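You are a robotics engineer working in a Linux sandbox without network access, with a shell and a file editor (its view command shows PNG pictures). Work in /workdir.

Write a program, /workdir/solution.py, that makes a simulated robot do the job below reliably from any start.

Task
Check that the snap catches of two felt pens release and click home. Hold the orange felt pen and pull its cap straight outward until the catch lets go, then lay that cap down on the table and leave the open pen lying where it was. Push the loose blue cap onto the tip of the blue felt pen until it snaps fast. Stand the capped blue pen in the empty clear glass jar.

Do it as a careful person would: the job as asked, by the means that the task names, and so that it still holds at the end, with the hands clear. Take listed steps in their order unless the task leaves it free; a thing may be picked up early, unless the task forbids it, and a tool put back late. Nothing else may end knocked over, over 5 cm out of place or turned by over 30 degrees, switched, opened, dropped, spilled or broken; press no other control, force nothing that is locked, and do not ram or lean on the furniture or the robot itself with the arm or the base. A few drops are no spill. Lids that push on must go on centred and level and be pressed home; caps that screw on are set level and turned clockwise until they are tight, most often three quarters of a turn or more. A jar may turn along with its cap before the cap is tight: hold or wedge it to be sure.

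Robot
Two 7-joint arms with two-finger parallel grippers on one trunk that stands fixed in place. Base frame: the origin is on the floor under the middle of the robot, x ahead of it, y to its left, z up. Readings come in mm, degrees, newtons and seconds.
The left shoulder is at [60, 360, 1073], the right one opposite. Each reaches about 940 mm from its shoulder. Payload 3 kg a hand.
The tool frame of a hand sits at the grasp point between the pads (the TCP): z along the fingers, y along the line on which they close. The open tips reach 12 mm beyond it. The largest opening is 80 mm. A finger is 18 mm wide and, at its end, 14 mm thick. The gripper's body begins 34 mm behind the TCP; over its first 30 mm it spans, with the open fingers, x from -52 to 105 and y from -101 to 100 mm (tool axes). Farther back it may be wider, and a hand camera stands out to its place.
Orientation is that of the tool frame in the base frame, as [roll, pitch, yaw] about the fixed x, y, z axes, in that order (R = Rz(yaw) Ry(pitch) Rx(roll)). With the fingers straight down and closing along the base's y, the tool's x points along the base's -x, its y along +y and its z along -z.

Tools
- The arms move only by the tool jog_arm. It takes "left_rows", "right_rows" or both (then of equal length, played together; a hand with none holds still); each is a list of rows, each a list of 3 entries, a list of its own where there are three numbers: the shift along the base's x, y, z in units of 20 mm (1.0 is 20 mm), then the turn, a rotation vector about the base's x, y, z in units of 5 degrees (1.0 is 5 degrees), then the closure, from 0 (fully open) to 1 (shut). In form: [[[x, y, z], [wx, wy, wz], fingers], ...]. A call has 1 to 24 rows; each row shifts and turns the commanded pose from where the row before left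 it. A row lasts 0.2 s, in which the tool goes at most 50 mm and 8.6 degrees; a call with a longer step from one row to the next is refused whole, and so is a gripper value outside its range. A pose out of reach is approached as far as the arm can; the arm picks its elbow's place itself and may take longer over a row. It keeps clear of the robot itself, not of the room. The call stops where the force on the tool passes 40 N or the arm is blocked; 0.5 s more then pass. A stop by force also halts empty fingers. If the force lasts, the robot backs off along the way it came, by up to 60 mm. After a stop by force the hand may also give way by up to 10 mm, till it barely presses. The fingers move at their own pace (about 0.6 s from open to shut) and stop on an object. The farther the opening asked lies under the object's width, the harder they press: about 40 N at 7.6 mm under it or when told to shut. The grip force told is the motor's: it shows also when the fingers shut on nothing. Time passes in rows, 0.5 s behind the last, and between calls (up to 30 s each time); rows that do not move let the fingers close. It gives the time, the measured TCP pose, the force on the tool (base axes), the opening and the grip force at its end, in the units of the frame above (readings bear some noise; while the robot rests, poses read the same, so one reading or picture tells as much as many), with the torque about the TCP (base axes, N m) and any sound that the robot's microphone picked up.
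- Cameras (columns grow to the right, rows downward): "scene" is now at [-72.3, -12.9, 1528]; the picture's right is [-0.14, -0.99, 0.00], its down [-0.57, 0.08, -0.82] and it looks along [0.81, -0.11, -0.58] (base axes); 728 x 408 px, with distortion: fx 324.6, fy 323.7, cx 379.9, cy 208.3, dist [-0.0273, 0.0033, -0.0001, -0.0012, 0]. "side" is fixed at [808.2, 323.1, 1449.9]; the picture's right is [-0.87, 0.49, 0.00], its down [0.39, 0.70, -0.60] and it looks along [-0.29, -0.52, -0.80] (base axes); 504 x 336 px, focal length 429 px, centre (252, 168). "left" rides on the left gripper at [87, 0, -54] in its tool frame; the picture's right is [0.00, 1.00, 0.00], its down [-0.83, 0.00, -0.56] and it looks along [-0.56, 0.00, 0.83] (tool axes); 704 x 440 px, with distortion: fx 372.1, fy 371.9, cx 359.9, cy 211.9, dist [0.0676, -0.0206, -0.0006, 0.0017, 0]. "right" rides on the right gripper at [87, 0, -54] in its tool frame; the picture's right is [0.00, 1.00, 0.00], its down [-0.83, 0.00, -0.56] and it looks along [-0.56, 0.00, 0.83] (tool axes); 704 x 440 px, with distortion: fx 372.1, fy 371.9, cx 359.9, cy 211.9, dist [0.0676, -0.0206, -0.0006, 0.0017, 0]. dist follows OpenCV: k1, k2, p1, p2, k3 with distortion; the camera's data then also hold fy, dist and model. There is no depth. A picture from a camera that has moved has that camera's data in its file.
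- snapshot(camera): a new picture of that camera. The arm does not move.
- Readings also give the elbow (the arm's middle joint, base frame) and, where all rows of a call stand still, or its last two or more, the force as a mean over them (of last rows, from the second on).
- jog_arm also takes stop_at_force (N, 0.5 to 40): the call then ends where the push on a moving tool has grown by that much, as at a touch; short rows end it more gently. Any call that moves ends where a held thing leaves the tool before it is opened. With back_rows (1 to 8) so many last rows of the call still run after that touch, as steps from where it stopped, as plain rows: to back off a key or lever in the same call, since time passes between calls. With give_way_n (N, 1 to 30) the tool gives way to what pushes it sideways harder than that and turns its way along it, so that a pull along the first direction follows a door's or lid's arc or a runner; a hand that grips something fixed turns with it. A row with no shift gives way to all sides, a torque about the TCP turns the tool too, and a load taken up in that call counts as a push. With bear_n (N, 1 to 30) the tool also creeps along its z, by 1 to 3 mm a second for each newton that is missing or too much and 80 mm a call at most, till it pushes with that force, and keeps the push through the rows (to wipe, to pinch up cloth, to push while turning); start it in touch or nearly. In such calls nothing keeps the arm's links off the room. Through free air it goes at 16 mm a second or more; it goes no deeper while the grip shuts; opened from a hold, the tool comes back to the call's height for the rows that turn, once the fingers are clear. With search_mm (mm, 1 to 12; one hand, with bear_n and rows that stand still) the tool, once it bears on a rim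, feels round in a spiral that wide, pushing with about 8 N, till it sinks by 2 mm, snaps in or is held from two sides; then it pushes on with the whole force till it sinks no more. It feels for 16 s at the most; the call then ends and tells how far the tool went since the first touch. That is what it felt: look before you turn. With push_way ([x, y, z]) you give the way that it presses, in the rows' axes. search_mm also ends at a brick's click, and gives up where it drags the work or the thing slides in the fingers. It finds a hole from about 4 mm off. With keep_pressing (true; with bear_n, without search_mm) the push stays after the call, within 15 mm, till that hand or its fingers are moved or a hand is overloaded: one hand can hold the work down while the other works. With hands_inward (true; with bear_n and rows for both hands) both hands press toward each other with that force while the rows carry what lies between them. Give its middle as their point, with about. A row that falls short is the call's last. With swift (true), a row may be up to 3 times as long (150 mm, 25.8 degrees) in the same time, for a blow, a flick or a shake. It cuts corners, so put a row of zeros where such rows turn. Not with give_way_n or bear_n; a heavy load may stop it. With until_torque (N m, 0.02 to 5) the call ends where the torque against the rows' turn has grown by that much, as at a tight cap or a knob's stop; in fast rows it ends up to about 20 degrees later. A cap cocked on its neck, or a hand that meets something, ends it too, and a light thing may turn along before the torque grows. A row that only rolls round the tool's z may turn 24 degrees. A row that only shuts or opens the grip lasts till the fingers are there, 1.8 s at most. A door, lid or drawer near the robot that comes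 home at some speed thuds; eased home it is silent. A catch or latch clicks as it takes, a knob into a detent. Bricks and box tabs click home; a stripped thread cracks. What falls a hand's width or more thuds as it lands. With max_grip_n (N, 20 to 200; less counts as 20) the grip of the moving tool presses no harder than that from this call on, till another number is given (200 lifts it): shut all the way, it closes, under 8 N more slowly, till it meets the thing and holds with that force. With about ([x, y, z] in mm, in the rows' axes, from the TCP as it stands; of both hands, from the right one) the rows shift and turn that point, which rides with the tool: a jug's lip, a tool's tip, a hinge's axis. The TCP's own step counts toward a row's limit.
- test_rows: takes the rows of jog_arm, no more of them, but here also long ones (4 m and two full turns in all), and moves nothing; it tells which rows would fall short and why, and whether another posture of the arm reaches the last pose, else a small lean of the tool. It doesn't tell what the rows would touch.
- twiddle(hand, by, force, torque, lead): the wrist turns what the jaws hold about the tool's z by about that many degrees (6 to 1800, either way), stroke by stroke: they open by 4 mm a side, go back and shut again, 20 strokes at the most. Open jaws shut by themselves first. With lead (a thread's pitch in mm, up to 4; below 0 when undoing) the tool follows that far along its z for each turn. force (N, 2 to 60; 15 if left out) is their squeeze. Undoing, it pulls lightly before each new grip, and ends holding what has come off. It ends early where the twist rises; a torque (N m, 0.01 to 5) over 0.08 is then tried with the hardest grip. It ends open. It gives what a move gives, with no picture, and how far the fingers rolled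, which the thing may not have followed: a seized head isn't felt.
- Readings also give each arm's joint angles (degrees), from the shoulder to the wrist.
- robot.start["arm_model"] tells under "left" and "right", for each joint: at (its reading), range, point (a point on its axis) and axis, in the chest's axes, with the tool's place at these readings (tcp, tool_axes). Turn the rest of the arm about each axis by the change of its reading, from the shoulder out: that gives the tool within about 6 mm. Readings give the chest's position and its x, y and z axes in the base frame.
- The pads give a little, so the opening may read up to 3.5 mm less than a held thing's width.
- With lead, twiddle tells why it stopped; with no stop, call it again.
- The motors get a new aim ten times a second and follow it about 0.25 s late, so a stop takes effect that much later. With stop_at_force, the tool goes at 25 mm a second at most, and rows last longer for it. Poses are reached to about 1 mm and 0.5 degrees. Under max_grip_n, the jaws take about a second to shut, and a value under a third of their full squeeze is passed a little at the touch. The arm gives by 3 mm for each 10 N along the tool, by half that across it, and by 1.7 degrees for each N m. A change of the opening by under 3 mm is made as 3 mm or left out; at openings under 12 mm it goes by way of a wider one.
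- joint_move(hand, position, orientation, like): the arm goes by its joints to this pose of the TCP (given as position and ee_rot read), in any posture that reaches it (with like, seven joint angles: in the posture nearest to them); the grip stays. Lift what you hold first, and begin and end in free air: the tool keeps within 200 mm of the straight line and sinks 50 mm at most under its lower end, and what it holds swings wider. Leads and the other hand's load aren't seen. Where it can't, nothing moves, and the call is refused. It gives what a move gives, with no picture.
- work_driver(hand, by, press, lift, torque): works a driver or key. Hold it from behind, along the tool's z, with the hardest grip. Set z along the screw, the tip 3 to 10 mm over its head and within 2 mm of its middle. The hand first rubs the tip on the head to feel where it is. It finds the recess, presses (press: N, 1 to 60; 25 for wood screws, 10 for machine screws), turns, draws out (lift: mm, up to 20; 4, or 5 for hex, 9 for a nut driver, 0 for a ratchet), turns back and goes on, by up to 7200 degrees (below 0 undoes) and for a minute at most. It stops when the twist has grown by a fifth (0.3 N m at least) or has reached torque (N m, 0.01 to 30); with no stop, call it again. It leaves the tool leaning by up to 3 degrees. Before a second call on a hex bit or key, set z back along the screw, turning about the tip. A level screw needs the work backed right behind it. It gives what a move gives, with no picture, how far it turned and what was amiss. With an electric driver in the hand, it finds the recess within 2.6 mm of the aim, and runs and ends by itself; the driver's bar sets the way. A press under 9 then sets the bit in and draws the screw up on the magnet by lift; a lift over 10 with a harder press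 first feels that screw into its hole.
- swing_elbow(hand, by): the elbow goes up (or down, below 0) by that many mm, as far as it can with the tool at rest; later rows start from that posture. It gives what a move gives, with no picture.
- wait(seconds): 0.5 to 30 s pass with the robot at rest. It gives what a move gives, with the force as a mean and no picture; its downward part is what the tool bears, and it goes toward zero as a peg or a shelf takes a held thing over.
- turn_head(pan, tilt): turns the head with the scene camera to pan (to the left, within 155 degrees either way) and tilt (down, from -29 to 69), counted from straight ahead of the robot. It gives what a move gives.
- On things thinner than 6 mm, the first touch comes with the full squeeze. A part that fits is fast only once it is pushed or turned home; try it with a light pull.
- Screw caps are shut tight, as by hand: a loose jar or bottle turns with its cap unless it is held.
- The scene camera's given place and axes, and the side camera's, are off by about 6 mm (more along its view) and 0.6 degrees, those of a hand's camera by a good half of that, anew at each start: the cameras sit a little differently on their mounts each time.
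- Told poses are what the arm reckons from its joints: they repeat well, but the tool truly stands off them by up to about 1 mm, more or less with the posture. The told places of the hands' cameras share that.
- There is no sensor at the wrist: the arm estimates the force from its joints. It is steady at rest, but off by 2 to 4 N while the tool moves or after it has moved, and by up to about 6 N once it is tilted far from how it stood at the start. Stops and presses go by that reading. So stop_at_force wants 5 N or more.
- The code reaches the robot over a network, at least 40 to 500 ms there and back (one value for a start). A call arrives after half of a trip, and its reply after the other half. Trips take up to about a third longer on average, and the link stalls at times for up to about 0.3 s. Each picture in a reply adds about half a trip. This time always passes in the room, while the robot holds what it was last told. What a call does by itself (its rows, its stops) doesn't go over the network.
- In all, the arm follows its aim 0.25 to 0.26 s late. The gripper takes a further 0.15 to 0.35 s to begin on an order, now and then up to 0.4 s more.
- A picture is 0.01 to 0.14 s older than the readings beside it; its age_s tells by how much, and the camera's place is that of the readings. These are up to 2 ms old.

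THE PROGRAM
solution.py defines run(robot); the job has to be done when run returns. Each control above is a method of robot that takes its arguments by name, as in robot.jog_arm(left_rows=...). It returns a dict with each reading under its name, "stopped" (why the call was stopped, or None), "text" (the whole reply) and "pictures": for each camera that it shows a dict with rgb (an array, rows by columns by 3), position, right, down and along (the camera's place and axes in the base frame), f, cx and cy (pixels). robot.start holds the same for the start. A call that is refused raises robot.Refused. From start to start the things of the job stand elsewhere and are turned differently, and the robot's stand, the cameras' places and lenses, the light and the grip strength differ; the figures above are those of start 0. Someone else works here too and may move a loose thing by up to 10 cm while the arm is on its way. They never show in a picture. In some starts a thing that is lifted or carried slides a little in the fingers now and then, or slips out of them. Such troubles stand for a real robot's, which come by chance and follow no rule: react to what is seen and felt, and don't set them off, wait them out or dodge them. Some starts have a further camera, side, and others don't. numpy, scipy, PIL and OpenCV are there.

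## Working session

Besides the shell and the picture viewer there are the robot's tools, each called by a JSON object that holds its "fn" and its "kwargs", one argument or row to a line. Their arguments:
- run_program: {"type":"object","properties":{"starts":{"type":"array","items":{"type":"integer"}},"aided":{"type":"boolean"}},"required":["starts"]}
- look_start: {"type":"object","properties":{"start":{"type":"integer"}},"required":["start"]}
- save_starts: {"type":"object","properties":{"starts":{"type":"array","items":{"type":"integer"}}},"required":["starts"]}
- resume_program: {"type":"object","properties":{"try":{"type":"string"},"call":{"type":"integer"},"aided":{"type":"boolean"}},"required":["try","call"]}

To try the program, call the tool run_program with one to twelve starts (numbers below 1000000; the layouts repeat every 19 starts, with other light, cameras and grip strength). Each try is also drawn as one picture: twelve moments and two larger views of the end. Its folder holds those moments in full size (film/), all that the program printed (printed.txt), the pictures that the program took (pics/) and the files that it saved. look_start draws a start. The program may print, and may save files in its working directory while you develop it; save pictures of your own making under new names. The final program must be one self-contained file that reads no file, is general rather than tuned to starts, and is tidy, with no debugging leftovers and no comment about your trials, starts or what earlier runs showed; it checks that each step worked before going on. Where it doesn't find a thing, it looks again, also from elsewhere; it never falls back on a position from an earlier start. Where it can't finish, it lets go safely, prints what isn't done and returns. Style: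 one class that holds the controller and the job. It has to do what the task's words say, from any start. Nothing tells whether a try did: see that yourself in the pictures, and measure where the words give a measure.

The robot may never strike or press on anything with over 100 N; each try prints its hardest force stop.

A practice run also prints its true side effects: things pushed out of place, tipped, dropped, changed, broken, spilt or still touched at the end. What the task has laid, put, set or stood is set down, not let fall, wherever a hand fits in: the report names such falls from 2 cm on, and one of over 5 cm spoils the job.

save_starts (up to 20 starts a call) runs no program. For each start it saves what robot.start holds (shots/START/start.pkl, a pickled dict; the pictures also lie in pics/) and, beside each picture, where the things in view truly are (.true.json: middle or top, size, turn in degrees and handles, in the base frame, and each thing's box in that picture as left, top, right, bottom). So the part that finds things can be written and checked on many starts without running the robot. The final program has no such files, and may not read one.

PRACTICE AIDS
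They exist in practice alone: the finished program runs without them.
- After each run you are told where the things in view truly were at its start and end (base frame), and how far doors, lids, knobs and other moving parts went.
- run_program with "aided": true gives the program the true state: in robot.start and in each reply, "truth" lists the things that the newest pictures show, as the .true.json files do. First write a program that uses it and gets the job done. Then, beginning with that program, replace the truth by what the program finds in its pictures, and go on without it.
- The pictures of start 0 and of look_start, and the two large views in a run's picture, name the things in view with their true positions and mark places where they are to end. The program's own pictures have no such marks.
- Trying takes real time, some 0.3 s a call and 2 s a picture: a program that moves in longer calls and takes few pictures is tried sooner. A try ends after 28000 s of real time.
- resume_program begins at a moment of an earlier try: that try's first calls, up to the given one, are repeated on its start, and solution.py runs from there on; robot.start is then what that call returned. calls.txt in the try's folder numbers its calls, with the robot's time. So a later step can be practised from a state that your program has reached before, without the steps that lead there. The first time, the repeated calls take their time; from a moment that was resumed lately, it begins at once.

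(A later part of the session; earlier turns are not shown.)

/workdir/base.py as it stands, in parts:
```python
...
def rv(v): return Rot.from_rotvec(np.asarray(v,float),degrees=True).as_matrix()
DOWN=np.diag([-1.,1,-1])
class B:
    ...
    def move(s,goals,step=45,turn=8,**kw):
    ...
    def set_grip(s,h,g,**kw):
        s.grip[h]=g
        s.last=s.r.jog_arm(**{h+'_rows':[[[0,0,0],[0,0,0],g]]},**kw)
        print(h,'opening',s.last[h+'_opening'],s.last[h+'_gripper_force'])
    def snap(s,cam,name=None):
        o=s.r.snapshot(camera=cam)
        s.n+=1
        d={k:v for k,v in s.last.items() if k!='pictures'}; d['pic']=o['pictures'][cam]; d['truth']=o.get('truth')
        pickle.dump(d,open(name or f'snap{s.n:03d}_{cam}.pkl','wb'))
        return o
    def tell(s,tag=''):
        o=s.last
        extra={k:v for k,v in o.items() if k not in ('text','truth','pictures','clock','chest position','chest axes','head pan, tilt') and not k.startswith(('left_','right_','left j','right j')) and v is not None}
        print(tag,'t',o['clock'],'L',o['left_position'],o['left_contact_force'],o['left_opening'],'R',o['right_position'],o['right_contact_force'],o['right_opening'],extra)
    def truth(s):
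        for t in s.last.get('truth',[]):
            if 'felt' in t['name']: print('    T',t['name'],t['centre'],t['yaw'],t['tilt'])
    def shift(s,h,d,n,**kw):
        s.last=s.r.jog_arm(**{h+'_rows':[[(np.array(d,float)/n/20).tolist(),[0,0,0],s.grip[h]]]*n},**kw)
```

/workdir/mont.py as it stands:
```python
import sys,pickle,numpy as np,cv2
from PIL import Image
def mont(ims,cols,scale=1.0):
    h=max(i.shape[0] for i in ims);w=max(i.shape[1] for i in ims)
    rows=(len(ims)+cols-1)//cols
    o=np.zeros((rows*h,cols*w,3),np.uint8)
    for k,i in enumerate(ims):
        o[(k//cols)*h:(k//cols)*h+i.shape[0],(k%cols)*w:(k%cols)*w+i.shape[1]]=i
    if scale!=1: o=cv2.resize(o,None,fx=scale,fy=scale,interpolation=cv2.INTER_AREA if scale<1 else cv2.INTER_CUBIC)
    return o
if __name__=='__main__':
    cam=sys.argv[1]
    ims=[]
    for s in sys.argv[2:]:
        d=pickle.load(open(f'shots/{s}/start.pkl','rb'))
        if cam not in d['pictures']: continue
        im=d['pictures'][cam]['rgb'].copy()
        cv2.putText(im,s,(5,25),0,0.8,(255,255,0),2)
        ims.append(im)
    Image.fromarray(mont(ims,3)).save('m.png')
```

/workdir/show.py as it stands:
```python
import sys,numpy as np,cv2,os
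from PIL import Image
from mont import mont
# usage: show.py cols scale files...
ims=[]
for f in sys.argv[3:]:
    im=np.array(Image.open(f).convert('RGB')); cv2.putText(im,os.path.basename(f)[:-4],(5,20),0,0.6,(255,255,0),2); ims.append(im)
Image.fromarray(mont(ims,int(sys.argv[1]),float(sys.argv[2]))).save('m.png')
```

{"fn": "run_program", "kwargs": {
  "starts": [9],
  "aided": true
}}

```text
start 9: the program ran to its end; ended at 46 s after 45 calls; force stops 0; side effects: felt pen was pushed out of place; felt pen is still touched; felt pen/cap is still touched; picture: runs/003_start9/film.png
truly, at the start (base frame, mm): felt pen middle [666.0, 146.0, 727.0], turned -90.0 degrees; felt pen middle [666.0, -150.0, 727.0], turned -90.0 degrees; water jar top [788.0, 45.0, 724.0], turned 91.0 degrees; felt pen lid middle [615.0, 144.0, 728.0], turned -90.0 degrees; felt pen lid middle [650.0, -80.0, 739.0], turned -90.0 degrees; water jar middle [788.0, 45.0, 762.0], turned 91.0 degrees
truly, at the end (base frame, mm): felt pen middle [671.0, 16.0, 877.0], turned -87.0 degrees; felt pen middle [666.0, -150.0, 727.0], turned -90.0 degrees; water jar top [788.0, 45.0, 724.0], turned 91.0 degrees; felt pen lid middle [619.0, 14.0, 876.0], turned -90.0 degrees; water jar middle [788.0, 45.0, 762.0], turned 91.0 degrees; felt pen lid middle [650.0, -80.0, 739.0], turned -90.0 degrees; craft stick frame middle [920.0, 0.0, 722.0], turned -90.0 degrees; blank plywood gift tag middle [880.0, 168.0, 721.0], turned -90.0 degrees; wooden disc middle [896.0, -152.0, 722.0], turned -90.0 degrees; glue gun middle [1025.0, -7.0, 796.0], turned -90.0 degrees; glue gun on-off key middle [1025.0, -29.0, 753.0], slid to -0.0 (shut 0.0, open 4.0); wooden disc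 middle [996.0, -152.0, 722.0], turned -90.0 degrees; rubber stamp middle [1040.0, 136.0, 752.0], turned -90.0 degrees; rechargeable cell middle [985.0, -239.0, 768.0], turned -90.0 degrees; scratch art board middle [892.0, 340.0, 721.0], turned -90.0 degrees; rubber stamp middle [1040.0, 196.0, 752.0], turned -90.0 degrees
truly, parts that move: spin art machine on-off key slides from 0 (shut) to 4 (open) mm: -0 at the start, -0 to -0 on the way, -0 at the end; glue gun on-off key slides from 0 (shut) to 4 (open) mm: -0 at the start, -0 to -0 on the way, -0 at the end
876.7] [-1.6, -1.0, -0.3] 14.8 {}
    T felt pen [667.0, 14.0, 877.0] -88.0 91
    T felt pen [666.0, -150.0, 727.0] -90.0 90
    T felt pen lid [614.0, 13.0, 877.0] -90.0 90
    T felt pen lid [650.0, -80.0, 739.0] -90.0 0
push t 41.1 L [686.3, 20.3, 879.8] [1.5, -1.2, -1.7] 12.2 R [614.7, 13.7, 876.7] [-4.0, -0.1, 0.4] 14.8 {}
    T felt pen [668.0, 14.0, 877.0] -88.0 91
    T felt pen [666.0, -150.0, 727.0] -90.0 90
    T felt pen lid [615.0, 13.0, 877.0] -90.0 90
    T felt pen lid [650.0, -80.0, 739.0] -90.0 0
push t 42.2 L [687.0, 20.8, 880.2] [3.3, -2.0, -2.3] 12.2 R [615.5, 14.0, 876.6] [-5.7, -0.7, 0.6] 14.8 {}
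    T felt pen [668.0, 15.0, 877.0] -88.0 91
    T felt pen [666.0, -150.0, 727.0] -90.0 90
    T felt pen lid [616.0, 13.0, 877.0] -90.0 90
    T felt pen lid [650.0, -80.0, 739.0] -90.0 0
push t 43.3 L [688.2, 21.2, 879.9] [6.7, -1.2, -2.7] 12.2 R [616.8, 14.5, 876.3] [-9.4, -0.5, 1.9] 14.8 {}
    T felt pen [670.0, 15.0, 877.0] -88.0 91
    T felt pen [666.0, -150.0, 727.0] -90.0 90
    T felt pen lid [617.0, 14.0, 876.0] -90.0 90
    T felt pen lid [650.0, -80.0, 739.0] -90.0 0
push t 44.4 L [689.0, 21.7, 880.1] [8.7, -0.8, -3.1] 12.2 R [617.9, 15.0, 876.2] [-10.8, -0.7, 1.9] 14.8 {}
    T felt pen [670.0, 16.0, 877.0] -87.0 91
    T felt pen [666.0, -150.0, 727.0] -90.0 90
    T felt pen lid [618.0, 14.0, 876.0] -90.0 90
    T felt pen lid [650.0, -80.0, 739.0] -90.0 0
push t 45.5 L [689.7, 21.9, 879.8] [10.2, -1.5, -3.2] 12.2 R [618.8, 15.0, 875.8] [-12.5, 0.0, 1.5] 14.8 {}
    T felt pen [671.0, 16.0, 877.0] -87.0 91
    T felt pen [666.0, -150.0, 727.0] -90.0 90
    T felt pen lid [619.0, 15.0, 876.0] -90.0 90
    T felt pen lid [650.0, -80.0, 739.0] -90.0 0
clock: 45.5
left_position: [689.7, 21.9, 879.8]
left_ee_rot: [-135.2, 0.7, -179.3]
left_contact_force: [10.2, -1.5, -3.2]
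left_ft_torque: [0.02, -0.22, 0.61]
left_opening: 12.2
left_gripper_force: 40.8
left_joint angles: [-8.3, 44.8, 36.5, 99.8, 35.4, 31.3, -12.5]
left_elbow: [334.1, 349.9, 1249.9]
right_position: [618.8, 15.0, 875.8]
right_ee_rot: [134.8, 0.1, -179.8]
right_contact_force: [-12.5, 0.0, 1.5]
right_ft_torque: [-0.31, 0.13, 0.25]
right_opening: 14.8
right_gripper_force: 41.0
right_joint angles: [4.1, 35.5, 27.6, 109.4, 56.8, 30.0, -24.2]
right_elbow: [300.1, -305.1, 1288.1]
right joints allow a turn about the tool's z of: [140.0, -260.0]
chest position: [-0.0, 0.0, 1073.0]
chest axes: [[1.0, 0.0, 0.0], [0.0, 1.0, 0.0], [0.0, 0.0, 1.0]]
head pan, tilt: [-4.5, 45.8]
```

```bash
cd /workdir; grep -v -e '-150.0, 727' -e '-80.0, 739' runs/003_start9/printed.txt | head -90 | cut -c1-220; python3 show.py 3 0.9 $(ls runs/003_start9/pics/*.png | grep -v 000_)
```

```text
left at [683.6 147.1 799.7] err [-1.4  0.1 -0.3] 0.5 F [-0.1, 0.3, -0.5] q [14.7, 41.2, 4.4, 100.5, -5.1, 38.9, 22.2] t 2.0
right at [ 600.1 -250.5  951.4] err [ 0.1 -0.5  1.4] 0.1 F [1.1, -0.1, -0.1] q [6.9, 9.5, 4.6, 125.5, -1.1, 45.0, 12.2] t 2.0
left at [685.9 147.3 734.7] err [0.9 0.3 0.7] 0.4 F [0.2, 0.7, 0.9] q [15.0, 49.2, 3.9, 97.7, -5.3, 32.9, 22.0] t 3.9
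left opening 12.2 40.7
 t 5.5 L [686.0, 147.5, 734.2] [-0.4, 0.6, 1.2] 12.2 R [600.0, -250.5, 950.5] [0.7, -0.5, -0.2] 40.0 {}
    T felt pen [666.0, 146.0, 727.0] -93.0 89
    T felt pen lid [615.0, 145.0, 728.0] -93.0 89
left at [684.9 146.7 879.7] err [-0.1 -0.3 -0.3] 0.2 F [0.2, 0.6, -1.1] q [14.0, 32.6, 5.3, 101.6, -3.6, 46.0, 21.1] t 8.1
 t 8.1 L [684.9, 146.7, 879.7] [0.2, 0.6, -1.1] 12.2 R [600.1, -250.5, 950.5] [0.8, -0.7, 0.6] 40.0 {}
    T felt pen [665.0, 146.0, 873.0] -95.0 89
    T felt pen lid [613.0, 145.0, 874.0] -95.0 89
left at [684.7  20.  880.7] err [-0.3  0.   0.7] 0.3 F [-2.5, 0.5, -2.8] q [-8.3, 44.5, 36.6, 100.3, 35.5, 31.8, -12.3] t 10.2
 t 10.2 L [684.7, 20.0, 880.7] [-2.5, 0.5, -2.8] 12.2 R [599.9, -250.5, 950.6] [1.0, -0.5, 0.4] 40.0 {}
    T felt pen [666.0, 15.0, 879.0] -90.0 89
    T felt pen lid [614.0, 14.0, 879.0] -90.0 89
right at [615.2 -29.3 919.5] err [ 0.2  0.2 -0.1] 0.3 F [-0.3, -1.1, 0.1] q [-0.2, 26.8, 26.8, 114.7, 56.5, 36.1, -23.6] t 12.2
every row is in reach
right at [615.1  13.  876.7] err [ 0.1  0.1 -0.5] 0.2 F [-1.4, -0.4, 0.7] q [3.9, 34.8, 27.8, 110.3, 57.6, 29.6, -24.7] t 14.5
right opening 14.8 41.0
 t 16.4 L [685.3, 19.3, 879.9] [-0.9, 0.2, -1.0] 12.2 R [614.8, 13.2, 877.0] [-1.5, -0.2, 0.8] 14.8 {}
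    T felt pen [666.0, 14.0, 877.0] -89.0 90
    T felt pen lid [615.0, 13.0, 877.0] -89.0 90
pull t 17.5 L [683.9, 18.8, 879.6] [-4.0, -0.3, -0.7] 12.2 R [613.7, 13.0, 877.0] [2.4, 0.4, 0.9] 14.8 {}
    T felt pen [665.0, 13.0, 877.0] -89.0 90
    T felt pen lid [614.0, 12.0, 877.0] -89.0 90
pull t 18.6 L [682.9, 18.3, 879.7] [-6.1, -0.1, -0.5] 12.2 R [612.6, 12.7, 876.9] [4.9, -0.3, 1.2] 14.8 {}
    T felt pen [664.0, 13.0, 877.0] -89.0 90
    T felt pen lid [613.0, 12.0, 877.0] -89.0 90
pull t 19.6 L [681.9, 17.7, 879.6] [-8.7, 0.6, -1.0] 12.2 R [611.5, 12.1, 876.9] [7.5, -0.8, 0.1] 14.8 {}
    T felt pen [663.0, 12.0, 877.0] -89.0 90
    T felt pen lid [612.0, 11.0, 877.0] -89.0 90
pull t 20.7 L [680.9, 17.1, 879.5] [-10.5, 0.4, 0.5] 12.2 R [610.7, 11.7, 877.0] [11.2, -0.7, 0.8] 14.8 {}
    T felt pen [662.0, 11.0, 877.0] -89.0 90
    T felt pen lid [611.0, 11.0, 877.0] -90.0 90
pull t 21.8 L [680.0, 16.7, 879.3] [-12.5, 0.2, 1.1] 12.2 R [609.7, 11.5, 877.3] [12.3, -0.5, 1.0] 14.8 {}
    T felt pen [661.0, 11.0, 877.0] -90.0 90
    T felt pen lid [610.0, 11.0, 877.0] -90.0 90
pull t 22.9 L [678.9, 15.9, 879.5] [-16.4, -0.8, 1.1] 12.2 R [608.4, 10.5, 877.1] [16.6, 0.7, 0.1] 14.8 {}
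    T felt pen [660.0, 10.0, 877.0] -90.0 90
    T felt pen lid [608.0, 10.0, 877.0] -90.0 90
pull t 24.0 L [678.0, 15.4, 879.5] [-18.8, -1.5, 1.7] 12.2 R [607.4, 10.3, 877.3] [19.2, 1.1, -0.1] 14.8 {}
    T felt pen [659.0, 10.0, 877.0] -90.0 90
    T felt pen lid [607.0, 10.0, 878.0] -90.0 90
pull t 25.1 L [685.6, 20.7, 879.4] [-1.6, -1.5, -1.7] 12.2 R [598.2, 13.1, 877.6] [-0.5, -1.3, -0.7] 14.8 {'heard': 'pop'}
    T felt pen [667.0, 15.0, 877.0] -88.0 91
    T felt pen lid [598.0, 12.0, 878.0] -90.0 90
pull t 26.2 L [684.8, 19.9, 879.8] [-2.2, -0.3, -0.7] 12.2 R [597.3, 13.4, 876.8] [-0.6, -1.2, 0.3] 14.8 {}
    T felt pen [666.0, 14.0, 877.0] -88.0 91
    T felt pen lid [597.0, 13.0, 877.0] -90.0 90
pull t 27.3 L [684.8, 19.8, 879.7] [-2.2, -0.4, -0.7] 12.2 R [594.7, 13.8, 876.7] [0.1, -1.8, 0.7] 14.8 {}
    T felt pen [666.0, 14.0, 877.0] -88.0 91
    T felt pen lid [595.0, 13.0, 877.0] -90.0 90
pull t 29.0 L [684.8, 19.9, 879.7] [-2.1, -0.1, -0.5] 12.2 R [569.8, 12.7, 876.5] [1.2, -1.6, -0.1] 14.8 {}
    T felt pen [666.0, 14.0, 877.0] -88.0 91
    T felt pen lid [570.0, 12.0, 877.0] -90.0 90
push t 32.3 L [684.8, 19.9, 879.7] [-2.1, -0.2, -0.6] 12.2 R [599.4, 13.3, 876.5] [-0.6, -2.1, 0.0] 14.8 {}
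    T felt pen [666.0, 14.0, 877.0] -88.0 91
    T felt pen lid [599.0, 13.0, 877.0] -90.0 90
push t 33.4 L [684.7, 19.8, 879.7] [-2.1, -0.1, -0.5] 12.2 R [601.3, 12.9, 876.4] [-0.4, -0.6, -0.5] 14.8 {}
    T felt pen [666.0, 14.0, 877.0] -88.0 91
    T felt pen lid [601.0, 12.0, 877.0] -90.0 90
push t 34.5 L [684.7, 19.8, 879.8] [-2.1, -0.1, -0.6] 12.2 R [603.6, 13.2, 876.1] [-0.9, -0.8, 0.3] 14.8 {}
    T felt pen [666.0, 14.0, 877.0] -88.0 91
    T felt pen lid [604.0, 13.0, 877.0] -90.0 90
push t 35.6 L [684.7, 19.9, 879.7] [-2.2, -0.1, -0.5] 12.2 R [605.5, 13.1, 876.7] [-0.2, -0.4, 0.1] 14.8 {}
    T felt pen [666.0, 14.0, 877.0] -88.0 91
    T felt pen lid [606.0, 13.0, 877.0] -90.0 90
push t 36.7 L [684.8, 19.9, 879.8] [-2.2, -0.2, -0.5] 12.2 R [607.4, 13.2, 876.8] [-0.7, -0.5, -0.3] 14.8 {}
    T felt pen [666.0, 14.0, 877.0] -88.0 91
    T felt pen lid [608.0, 13.0, 877.0] -90.0 90
push t 37.8 L [684.8, 19.8, 879.7] [-2.0, -0.2, -0.7] 12.2 R [610.0, 12.9, 876.6] [-0.6, -1.2, 0.6] 14.8 {}
    T felt pen [666.0, 14.0, 877.0] -88.0 91
    T felt pen lid [610.0, 12.0, 877.0] -90.0 90
push t 38.9 L [684.7, 19.8, 879.7] [-2.1, -0.2, -0.6] 12.2 R [611.3, 12.8, 876.7] [-1.0, -1.1, 0.3] 14.8 {}
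    T felt pen [666.0, 14.0, 877.0] -88.0 91
    T felt pen lid [611.0, 12.0, 877.0] -90.0 90
push t 40.0 L [685.0, 19.9, 879.8] [-1.3, -0.7, -0.7] 12.2 R [613.8, 13.2, 876.7] [-1.6, -1.0, -0.3] 14.8 {}
    T felt pen [667.0, 14.0, 877.0] -88.0 91
    T felt pen lid [614.0, 13.0, 877.0] -90.0 90
push t 41.1 L [686.3, 20.3, 879.8] [1.5, -1.2, -1.7] 12.2 R [614.7, 13.7, 876.7] [-4.0, -0.1, 0.4] 14.8 {}
    T felt pen [668.0, 14.0, 877.0] -88.0 91
    T felt pen lid [615.0, 13.0, 877.0] -90.0 90
push t 42.2 L [687.0, 20.8, 880.2] [3.3, -2.0, -2.3] 12.2 R [615.5, 14.0, 876.6] [-5.7, -0.7, 0.6] 14.8 {}
    T felt pen [668.0, 15.0, 877.0] -88.0 91
    T felt pen lid [616.0, 13.0, 877.0] -90.0 90
push t 43.3 L [688.2, 21.2, 879.9] [6.7, -1.2, -2.7] 12.2 R [616.8, 14.5, 876.3] [-9.4, -0.5, 1.9] 14.8 {}
    T felt pen [670.0, 15.0, 877.0] -88.0 91
    T felt pen lid [617.0, 14.0, 876.0] -90.0 90
push t 44.4 L [689.0, 21.7, 880.1] [8.7, -0.8, -3.1] 12.2 R [617.9, 15.0, 876.2] [-10.8, -0.7, 1.9] 14.8 {}
    T felt pen [670.0, 16.0, 877.0] -87.0 91
```

View /workdir/m.png

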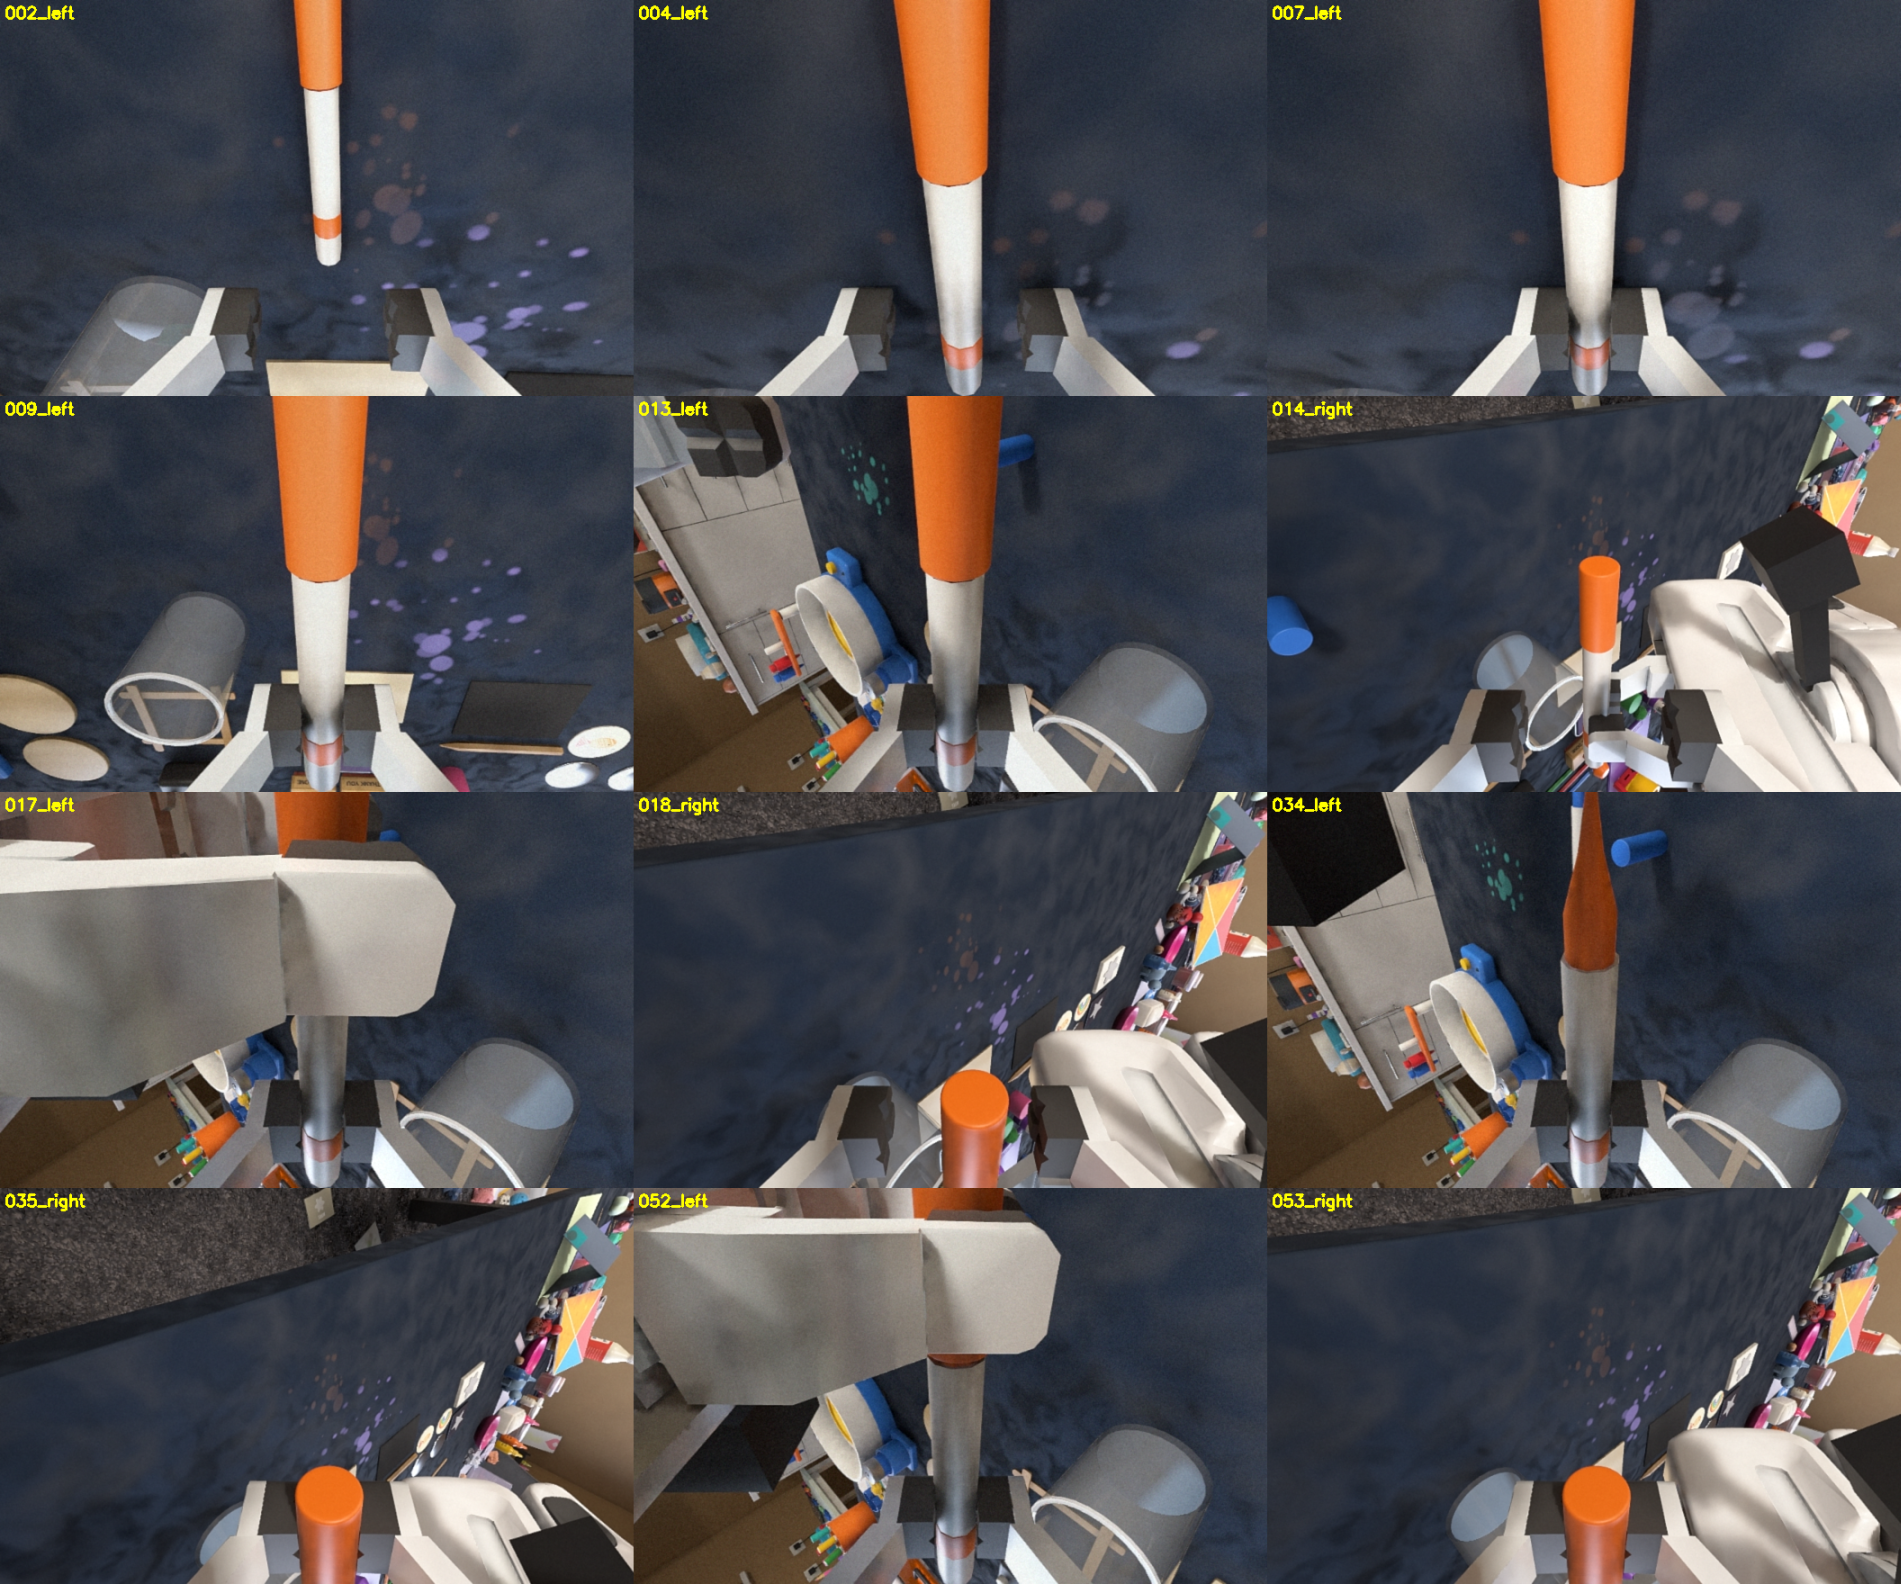

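```bash
cd /workdir; cat > exp.py <<'E'
def frame(z,x):
    z=np.array(z,float);z/=np.linalg.norm(z);x=np.array(x,float);x-=z*(x@z);x/=np.linalg.norm(x)
    return np.c_[x,np.cross(z,x),z]
def run(robot):
    b=B(robot)
    b.grip['left']=0.5;b.grip['right']=0.5
    b.move({'right':([682,-150,800],DOWN)})
    b.move({'right':([682,-150,734],DOWN)},step=20)
    b.set_grip('right',1)
    b.snap('right')
    b.move({'right':([682,-150,850],DOWN)},step=20)
    b.move({'right':([650,-330,900],DOWN)})
    RC=rv([0,0,-30])@DOWN
    b.move({'left':([650,-80,880],RC)})
    b.snap('left')
    b.move({'left':([650,-80,790],RC)})
    b.snap('left')
    b.move({'left':([650,-80,750],RC)},step=15)
    b.snap('left')
    b.set_grip('left',1);b.tell();b.truth()
    b.snap('left')
    b.move({'left':([650,-80,880],RC)},step=20)
    b.snap('left')
    e=np.radians(40); h=np.array([-0.5,0.866,0]); u=h*np.cos(e)+[0,0,np.sin(e)]
    RR=frame(h*np.sin(e)-[0,0,np.cos(e)],u)
    J=np.array([660,-20,880.])
    RL=frame(-u,[0,0,-1]); RL=RL@rv([0,0,-45])
    b.move({'left':(J+u*130,RL)})
    b.move({'right':(J-u*48-RR[:,2]*7,RR)})
    b.snap('left');b.snap('right')
    b.move({'left':(J+u*70,RL)},step=15)
    b.snap('left');b.snap('right');b.truth()
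    n,rows=b.rows({'left':(J,RL)},step=5); print(robot.test_rows(**rows)['text'])
    a1,a2=RR[:,1],RR[:,2]
    def push(off,ang=(0,0,0)):
        print('=== offset',off,ang)
        R=rv(ang)@RL
        m=J+off-R[:,2]*30
        b.move({'left':(m+u*40,R)},step=5)
        b.shift('left',-u*20,5);b.tell();
        b.shift('left',-u*10,3);b.tell();
        for i in range(12):
            b.shift('left',-u*3,2);b.tell()
            if b.last.get('heard') or b.last['stopped'] or np.array(b.last['left_contact_force'])@u>30: break
        b.truth()
        b.snap('left');b.snap('right')
        for i in range(12):
            b.shift('left',u*4,2);b.tell()
            if b.last.get('heard'): break
        b.move({'left':(J+u*75,RL)},step=8)
        b.truth()
    push(0*a1)
    push(3*a2)
    push(3*a1)
    push(-5*a2)
E
sed -i "s/if 'felt' in t\['name'\]:/if 'felt' in t['name'] and t['centre'][2]>730:/" base.py
cat base.py exp.py > solution.py
```

```text
(no output)
```

{"fn": "run_program", "kwargs": {
  "starts": [9],
  "aided": true
}}

```text
start 9: the program ran to its end; ended at 139 s after 128 calls; force stops 0; side effects: felt pen is still touched; felt pen/cap is still touched; picture: runs/004_start9/film.png
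truly, at the start (base frame, mm): felt pen middle [666.0, 146.0, 727.0], turned -90.0 degrees; felt pen middle [666.0, -150.0, 727.0], turned -90.0 degrees; water jar top [788.0, 45.0, 724.0], turned 91.0 degrees; felt pen lid middle [615.0, 144.0, 728.0], turned -90.0 degrees; felt pen lid middle [650.0, -80.0, 739.0], turned -90.0 degrees; water jar middle [788.0, 45.0, 762.0], turned 91.0 degrees
truly, at the end (base frame, mm): felt pen middle [666.0, 146.0, 727.0], turned -90.0 degrees; felt pen middle [674.0, -45.0, 859.0], turned -150.0 degrees; water jar top [788.0, 45.0, 724.0], turned 91.0 degrees; felt pen lid middle [634.0, 23.0, 924.0], turned -77.0 degrees; water jar middle [788.0, 45.0, 762.0], turned 91.0 degrees; felt pen lid middle [615.0, 144.0, 728.0], turned -90.0 degrees; wooden disc middle [896.0, -152.0, 722.0], turned -90.0 degrees; craft stick frame middle [920.0, 0.0, 722.0], turned -90.0 degrees; blank plywood gift tag middle [880.0, 168.0, 721.0], turned -90.0 degrees; glue gun trigger middle [1025.0, -26.0, 812.0], slid to -0.0 (shut 0.0, open 8.0); glue gun middle [1025.0, -7.0, 796.0], turned -90.0 degrees; wooden disc middle [996.0, -152.0, 722.0], turned -90.0 degrees; glue gun on-off key middle [1025.0, -29.0, 753.0], slid to -0.0 (shut 0.0, open 4.0); spin art machine on-off key middle [863.0, -371.0, 755.0], slid to -0.0 (shut 0.0, open 4.0); rubber stamp middle [1040.0, 136.0, 752.0], turned -90.0 degrees; spin art machine middle [967.0, -356.0, 769.0], turned -90.0 degrees
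truly, parts that move: spin art machine on-off key slides from 0 (shut) to 4 (open) mm: -0 at the start, -0 to -0 on the way, -0 at the end; glue gun on-off key slides from 0 (shut) to 4 (open) mm: -0 at the start, -0 to -0 on the way, -0 at the end; spin art machine turntable turns from 0 (shut) to 360 (open) degrees: 0 at the start, 0 to 0 on the way, 0 at the end; glue gun trigger slides from 0 (shut) to 8 (open) mm: -0 at the start, -0 to -0 on the way, -0 at the end
-1.9] 15.6 R [681.0, -57.6, 854.2] [-2.7, -2.0, 0.3] 12.2 {}
 t 116.4 L [652.4, -4.7, 900.0] [-1.0, 4.8, -1.9] 15.6 R [681.5, -58.2, 854.0] [-1.5, -3.7, -1.2] 12.2 {}
 t 117.5 L [653.6, -6.5, 898.9] [-3.8, 5.9, 1.1] 15.6 R [682.2, -59.5, 853.4] [0.7, -5.2, -1.9] 12.2 {}
 t 118.6 L [654.6, -7.5, 897.6] [-5.5, 7.6, 2.5] 15.6 R [682.6, -60.6, 852.5] [3.0, -6.0, -4.3] 12.2 {}
 t 119.7 L [655.3, -9.0, 896.7] [-6.5, 9.8, 4.4] 15.6 R [682.9, -61.9, 851.8] [3.7, -8.3, -5.7] 12.2 {}
 t 120.8 L [656.3, -10.5, 895.2] [-8.8, 11.1, 7.7] 15.6 R [683.9, -63.1, 850.6] [4.9, -9.9, -7.8] 12.2 {}
 t 121.8 L [657.0, -11.9, 894.3] [-9.0, 12.4, 8.3] 15.6 R [684.2, -64.0, 849.7] [6.3, -11.5, -9.2] 12.2 {}
 t 123.0 L [658.8, -13.9, 893.5] [-11.2, 14.3, 10.1] 15.6 R [684.7, -65.4, 849.0] [7.1, -12.6, -11.3] 12.2 {}
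 t 124.1 L [659.4, -15.1, 892.3] [-12.8, 16.0, 11.8] 15.6 R [685.1, -66.2, 847.9] [9.6, -14.3, -13.4] 12.2 {}
    T felt pen [679.0, -54.0, 853.0] -152.0 47
    T felt pen lid [663.0, -21.0, 888.0] -78.0 43
 t 125.8 L [658.1, -13.3, 893.6] [-8.4, 11.5, 8.0] 15.6 R [684.0, -64.6, 849.1] [7.4, -11.8, -11.7] 12.2 {}
 t 126.9 L [657.1, -12.0, 894.9] [-6.4, 8.6, 5.8] 15.6 R [683.1, -62.7, 849.9] [5.0, -9.8, -9.5] 12.2 {}
 t 128.0 L [655.8, -10.0, 896.3] [-5.1, 5.5, 3.1] 15.6 R [681.9, -60.5, 851.3] [2.1, -6.8, -6.5] 12.2 {}
 t 129.1 L [654.8, -8.4, 897.4] [-1.6, 3.2, 0.5] 15.6 R [681.2, -59.0, 852.3] [-0.5, -4.9, -4.0] 12.2 {}
 t 130.2 L [653.5, -6.9, 899.0] [1.7, 0.8, -4.0] 15.6 R [680.3, -57.2, 853.8] [-3.3, -1.4, -0.8] 12.2 {}
 t 131.3 L [652.1, -4.2, 901.9] [2.5, 1.0, -4.5] 15.6 R [680.2, -56.4, 853.8] [-3.0, -0.6, -0.5] 12.2 {}
 t 132.4 L [650.3, -2.1, 903.8] [2.7, -0.4, -4.7] 15.6 R [679.9, -56.0, 853.7] [-3.8, -0.4, -0.4] 12.2 {}
 t 133.5 L [648.9, 0.9, 906.5] [2.2, 0.9, -4.2] 15.6 R [679.7, -55.8, 853.9] [-3.6, -0.4, -0.7] 12.2 {}
 t 134.6 L [646.7, 3.1, 909.2] [2.6, 0.3, -2.2] 15.6 R [680.4, -56.3, 853.7] [-2.2, -0.6, -1.3] 12.2 {}
 t 135.7 L [644.9, 5.2, 912.1] [0.0, -1.1, -3.3] 15.6 R [680.9, -56.3, 854.4] [-1.6, -1.2, -0.1] 12.2 {}
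 t 136.7 L [643.2, 8.7, 914.6] [-0.9, -0.6, -4.2] 15.6 R [681.0, -56.3, 854.6] [-0.2, -0.4, -0.3] 12.2 {}
 t 137.8 L [641.3, 10.9, 916.6] [-1.7, -0.6, -3.2] 15.6 R [681.0, -56.3, 854.3] [0.2, -0.5, -0.4] 12.2 {}
left at [631.4  29.  928.6] err [ 0.1 -0.8  0.4] 0.1 F [-1.5, -0.2, -3.8] q [-29.3, 45.2, 63.2, 126.3, 22.0, -10.3, -27.2] t 139.3
    T felt pen [674.0, -45.0, 859.0] -150.0 46
    T felt pen lid [634.0, 23.0, 924.0] -77.0 43
```

```bash
cd /workdir; head -62 runs/004_start9/printed.txt | cut -c1-200; grep -n -e heard -e === runs/004_start9/printed.txt | cut -c1-220;  python3 show.py 3 0.8 $(ls runs/004_start9/pics/*.png | grep -v 000_ | head -12)
```

```text
right at [ 682.2 -150.4  800.3] err [ 0.2 -0.4  0.3] 0.1 F [1.3, -0.1, 0.2] q [13.3, 40.7, 5.7, 101.5, -6.0, 38.3, 22.4] t 2.0
right at [ 681.7 -149.3  733.6] err [-0.3  0.7 -0.4] 0.0 F [-1.2, 0.7, 0.7] q [14.1, 48.9, 4.7, 98.6, -6.7, 32.8, 22.8] t 3.5
right opening 12.2 40.9
right at [ 681.4 -149.9  850.5] err [-0.6  0.1  0.5] 0.0 F [-0.3, -0.6, 0.3] q [13.2, 35.0, 6.0, 102.8, -5.2, 42.5, 21.9] t 7.0
right at [ 650.2 -329.6  899.4] err [ 0.2  0.4 -0.6] 0.1 F [-0.4, 1.0, 0.2] q [-0.7, 20.4, 3.7, 118.4, -1.9, 41.2, 4.2] t 8.7
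left at [649.8 -79.6 879.9] err [-0.2  0.4 -0.1] 0.2 F [0.0, 2.4, 0.0] q [27.2, 46.7, 12.9, 78.0, -11.1, 56.8, 12.4] t 11.2
left at [650.  -80.6 790.7] err [ 0.  -0.6  0.7] 0.1 F [1.3, 1.2, -0.5] q [28.3, 55.2, 11.3, 76.6, -12.3, 49.2, 13.0] t 12.8
left at [650.1 -80.3 750. ] err [ 0.1 -0.3  0. ] 0.2 F [0.1, -0.2, 0.3] q [28.9, 60.0, 10.6, 74.3, -12.7, 46.7, 13.1] t 14.4
left opening 15.6 40.9
 t 16.0 L [650.0, -80.1, 749.8] [0.0, -0.3, -0.3] 15.6 R [649.9, -330.4, 899.3] [0.5, -0.7, -1.1] 12.2 {}
    T felt pen [635.0, -330.0, 893.0] -90.0 90
    T felt pen lid [650.0, -80.0, 740.0] -90.0 0
left at [649.5 -79.3 879.8] err [-0.5  0.7 -0.2] 0.2 F [0.2, -0.7, -1.4] q [27.5, 46.3, 12.3, 78.7, -10.8, 56.0, 12.3] t 18.4
left at [610.4  65.7 963.4] err [ 0.2 -0.5 -0.2] 0.3 F [-1.4, 2.0, -2.6] q [-41.7, 40.1, 73.0, 133.3, 27.5, -7.8, -31.5] t 21.0
right at [681.2 -56.  854.3] err [ 0.6 -0.3 -0.2] 0.4 F [-0.7, 1.1, 0.0] q [7.4, 47.5, 12.8, 83.9, 33.5, 63.8, 58.2] t 23.6
left at [633.   26.4 924.8] err [-0.2 -0.  -0.2] 0.4 F [-1.5, 0.4, -0.3] q [-28.3, 45.9, 63.2, 125.2, 26.3, -10.6, -31.8] t 25.7
    T felt pen [673.0, -43.0, 859.0] -150.0 50
    T felt pen lid [638.0, 20.0, 921.0] -83.0 50
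every row is in reach
=== offset [ 0.  0. -0.] (0, 0, 0)
left at [633.   26.3 924.7] err [-0.2 -0.1 -0.3] 0.5 F [-1.2, 0.9, -1.9] q [-28.5, 46.1, 63.4, 125.1, 26.6, -10.7, -31.4] t 27.4
 t 29.1 L [640.5, 12.7, 911.7] [-2.2, 1.5, -0.8] 15.6 R [680.8, -56.4, 854.1] [-0.5, -0.4, -0.3] 12.2 {}
 t 30.4 L [644.2, 5.7, 905.8] [-2.2, 1.7, -2.6] 15.6 R [681.2, -56.6, 854.6] [-0.1, -0.9, 0.2] 12.2 {}
 t 31.5 L [645.5, 4.3, 903.7] [-3.5, 2.6, -0.8] 15.6 R [681.6, -56.9, 854.5] [1.3, -1.2, 0.3] 12.2 {}
 t 32.6 L [646.5, 2.4, 901.6] [-4.2, 1.9, -1.8] 15.6 R [681.4, -56.6, 854.7] [2.0, -1.1, 0.8] 12.2 {}
 t 33.7 L [647.6, 0.2, 899.4] [-4.3, 3.1, -2.5] 15.6 R [681.3, -56.6, 854.6] [1.6, -0.5, 1.1] 12.2 {}
 t 34.8 L [648.7, -1.7, 897.6] [-4.7, 2.2, -1.8] 15.6 R [681.4, -56.6, 854.6] [1.9, -0.4, 0.6] 12.2 {}
 t 35.9 L [649.6, -3.1, 896.5] [-7.8, 3.4, 0.1] 15.6 R [682.3, -58.0, 853.5] [4.1, -2.7, -2.7] 12.2 {}
 t 37.0 L [650.7, -4.2, 895.7] [-8.5, 5.3, 1.6] 15.6 R [683.1, -59.4, 853.1] [6.4, -3.5, -4.6] 12.2 {}
 t 38.1 L [651.5, -6.2, 894.7] [-10.5, 7.6, 4.5] 15.6 R [683.9, -61.4, 852.0] [8.7, -6.1, -4.8] 12.2 {}
 t 39.2 L [652.3, -7.0, 893.6] [-12.4, 10.7, 7.8] 15.6 R [684.3, -62.5, 851.5] [9.5, -7.3, -7.8] 12.2 {}
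 t 40.3 L [653.4, -8.8, 892.4] [-13.2, 12.5, 8.8] 15.6 R [685.2, -64.0, 850.2] [10.1, -10.0, -10.3] 12.2 {}
 t 41.4 L [654.2, -10.4, 891.1] [-15.4, 13.1, 9.2] 15.6 R [685.7, -64.8, 849.7] [12.2, -11.4, -12.0] 12.2 {'heard': 'snap'}
    T felt pen [678.0, -51.0, 854.0] -151.0 50
    T felt pen lid [659.0, -17.0, 887.0] -82.0 50
 t 43.1 L [653.4, -9.0, 892.4] [-13.2, 10.6, 6.4] 15.6 R [684.8, -63.5, 850.7] [10.3, -8.7, -9.6] 12.2 {}
 t 44.2 L [652.2, -7.0, 893.8] [-9.3, 6.6, 3.1] 15.6 R [683.7, -61.3, 851.8] [8.3, -6.4, -6.5] 12.2 {}
 t 45.3 L [650.8, -4.7, 895.3] [-6.6, 3.6, -0.2] 15.6 R [682.6, -59.0, 853.2] [6.6, -3.5, -3.9] 12.2 {}
 t 46.4 L [649.8, -2.9, 896.2] [-4.2, 0.7, -2.4] 15.6 R [681.6, -57.1, 854.0] [3.8, -1.7, -2.2] 12.2 {}
 t 47.5 L [648.9, -1.4, 898.0] [-1.8, -1.7, -7.5] 15.6 R [681.1, -55.5, 855.8] [-0.2, 0.7, 2.3] 12.2 {}
 t 48.6 L [648.1, 0.3, 899.5] [2.3, -3.6, -9.4] 15.6 R [680.0, -53.7, 856.9] [-3.2, 3.7, 5.3] 12.2 {}
 t 49.7 L [646.5, 1.9, 900.8] [3.5, -6.9, -13.1] 15.6 R [679.0, -51.6, 858.4] [-5.7, 6.8, 9.4] 12.2 {}
 t 50.8 L [644.8, 5.8, 906.5] [-1.7, 0.5, -2.7] 15.6 R [680.8, -56.9, 854.5] [-0.4, -1.4, -0.1] 12.2 {'heard': 'pop'}
left at [630.1  30.1 928.4] err [-1.2  0.3  0.2] 0.4 F [-1.2, -0.1, -1.9] q [-29.5, 45.1, 63.8, 126.2, 25.4, -10.0, -30.5] t 52.6
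    T felt pen [673.0, -43.0, 859.0] -150.0 49
    T felt pen lid [635.0, 24.0, 924.0] -82.0 49
=== offset [-0.96419018  1.66997739 -2.29815422] (0, 0, 0)
left at [632.8  29.  922.4] err [ 0.6  0.9 -0.3] 0.3 F [-1.8, 0.8, -0.7] q [-28.6, 45.9, 62.9, 125.4, 25.1, -10.4, -30.7] t 53.7
 t 55.5 L [640.1, 14.9, 909.6] [-2.2, 2.0, -1.4] 15.6 R [680.9, -56.7, 854.4] [0.0, 0.2, 0.3] 12.2 {}
 t 56.8 L [643.8, 9.1, 904.0] [-4.3, 0.1, 1.8] 15.6 R [680.9, -56.1, 853.4] [1.0, 0.4, -2.4] 12.2 {}
 t 57.9 L [644.9, 6.2, 902.4] [-4.2, 1.6, 0.8] 15.6 R [680.9, -56.1, 853.5] [1.6, 0.9, -2.5] 12.2 {}
 t 59.0 L [645.7, 3.6, 899.6] [-2.6, -0.2, 1.4] 15.6 R [680.7, -55.3, 853.6] [-0.8, 1.1, -3.3] 12.2 {}
 t 60.1 L [646.9, 2.0, 898.1] [-3.7, 0.7, 2.0] 15.6 R [681.0, -55.7, 853.3] [-0.3, 1.8, -2.8] 12.2 {}
 t 61.1 L [648.4, -0.4, 896.0] [-3.4, -1.6, 1.4] 15.6 R [680.9, -55.5, 853.5] [-0.7, 1.7, -2.1] 12.2 {}
 t 62.2 L [649.0, -1.4, 894.6] [-5.2, 0.8, 4.4] 15.6 R [681.6, -56.9, 852.4] [1.7, -0.2, -5.3] 12.2 {}
 t 63.4 L [649.7, -2.9, 893.6] [-7.2, 2.9, 6.9] 15.6 R [682.2, -58.2, 851.6] [3.8, -0.4, -6.6] 12.2 {}
 t 64.4 L [651.0, -4.0, 893.0] [-9.8, 4.4, 8.5] 15.6 R [683.1, -59.7, 850.9] [6.0, -2.7, -9.1] 12.2 {}
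 t 65.5 L [651.9, -5.6, 891.7] [-10.9, 6.6, 10.7] 15.6 R [683.6, -61.3, 850.1] [8.2, -4.4, -11.5] 12.2 {}
 t 66.6 L [652.9, -7.1, 890.7] [-13.0, 8.9, 12.8] 15.6 R [684.6, -63.1, 849.0] [10.2, -7.1, -13.3] 12.2 {}
 t 67.7 L [653.4, -8.7, 889.5] [-14.2, 10.1, 14.4] 15.6 R [684.7, -63.7, 848.4] [10.0, -7.2, -15.1] 12.2 {'heard': 'snap'}
    T felt pen [677.0, -50.0, 853.0] -151.0 50
    T felt pen lid [659.0, -15.0, 886.0] -83.0 50
20:=== offset [ 0.  0. -0.] (0, 0, 0)
33: t 41.4 L [654.2, -10.4, 891.1] [-15.4, 13.1, 9.2] 15.6 R [685.7, -64.8, 849.7] [12.2, -11.4, -12.0] 12.2 {'heard': 'snap'}
43: t 50.8 L [644.8, 5.8, 906.5] [-1.7, 0.5, -2.7] 15.6 R [680.8, -56.9, 854.5] [-0.4, -1.4, -0.1] 12.2 {'heard': 'pop'}
47:=== offset [-0.96419018  1.66997739 -2.29815422] (0, 0, 0)
60: t 67.7 L [653.4, -8.7, 889.5] [-14.2, 10.1, 14.4] 15.6 R [684.7, -63.7, 848.4] [10.0, -7.2, -15.1] 12.2 {'heard': 'snap'}
71: t 78.2 L [641.1, 12.3, 906.2] [-0.9, -0.9, -3.5] 15.6 R [681.1, -56.2, 854.4] [-1.3, 1.1, 0.1] 12.2 {'heard': 'pop'}
75:=== offset [ 2.59805716e+00  1.50003300e+00 -8.32667268e-17] (0, 0, 0)
88: t 94.8 L [655.9, -9.4, 890.5] [-17.6, 11.3, 11.7] 15.6 R [686.7, -65.2, 849.9] [14.4, -10.1, -12.6] 12.2 {'heard': 'snap'}
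99: t 105.3 L [644.9, 11.5, 908.6] [-2.7, -0.2, -3.3] 15.6 R [681.2, -56.5, 854.5] [0.4, -0.1, 0.2] 12.2 {'heard': 'pop'}
103:=== offset [ 1.60698363 -2.78329565  3.83025703] (0, 0, 0)
```

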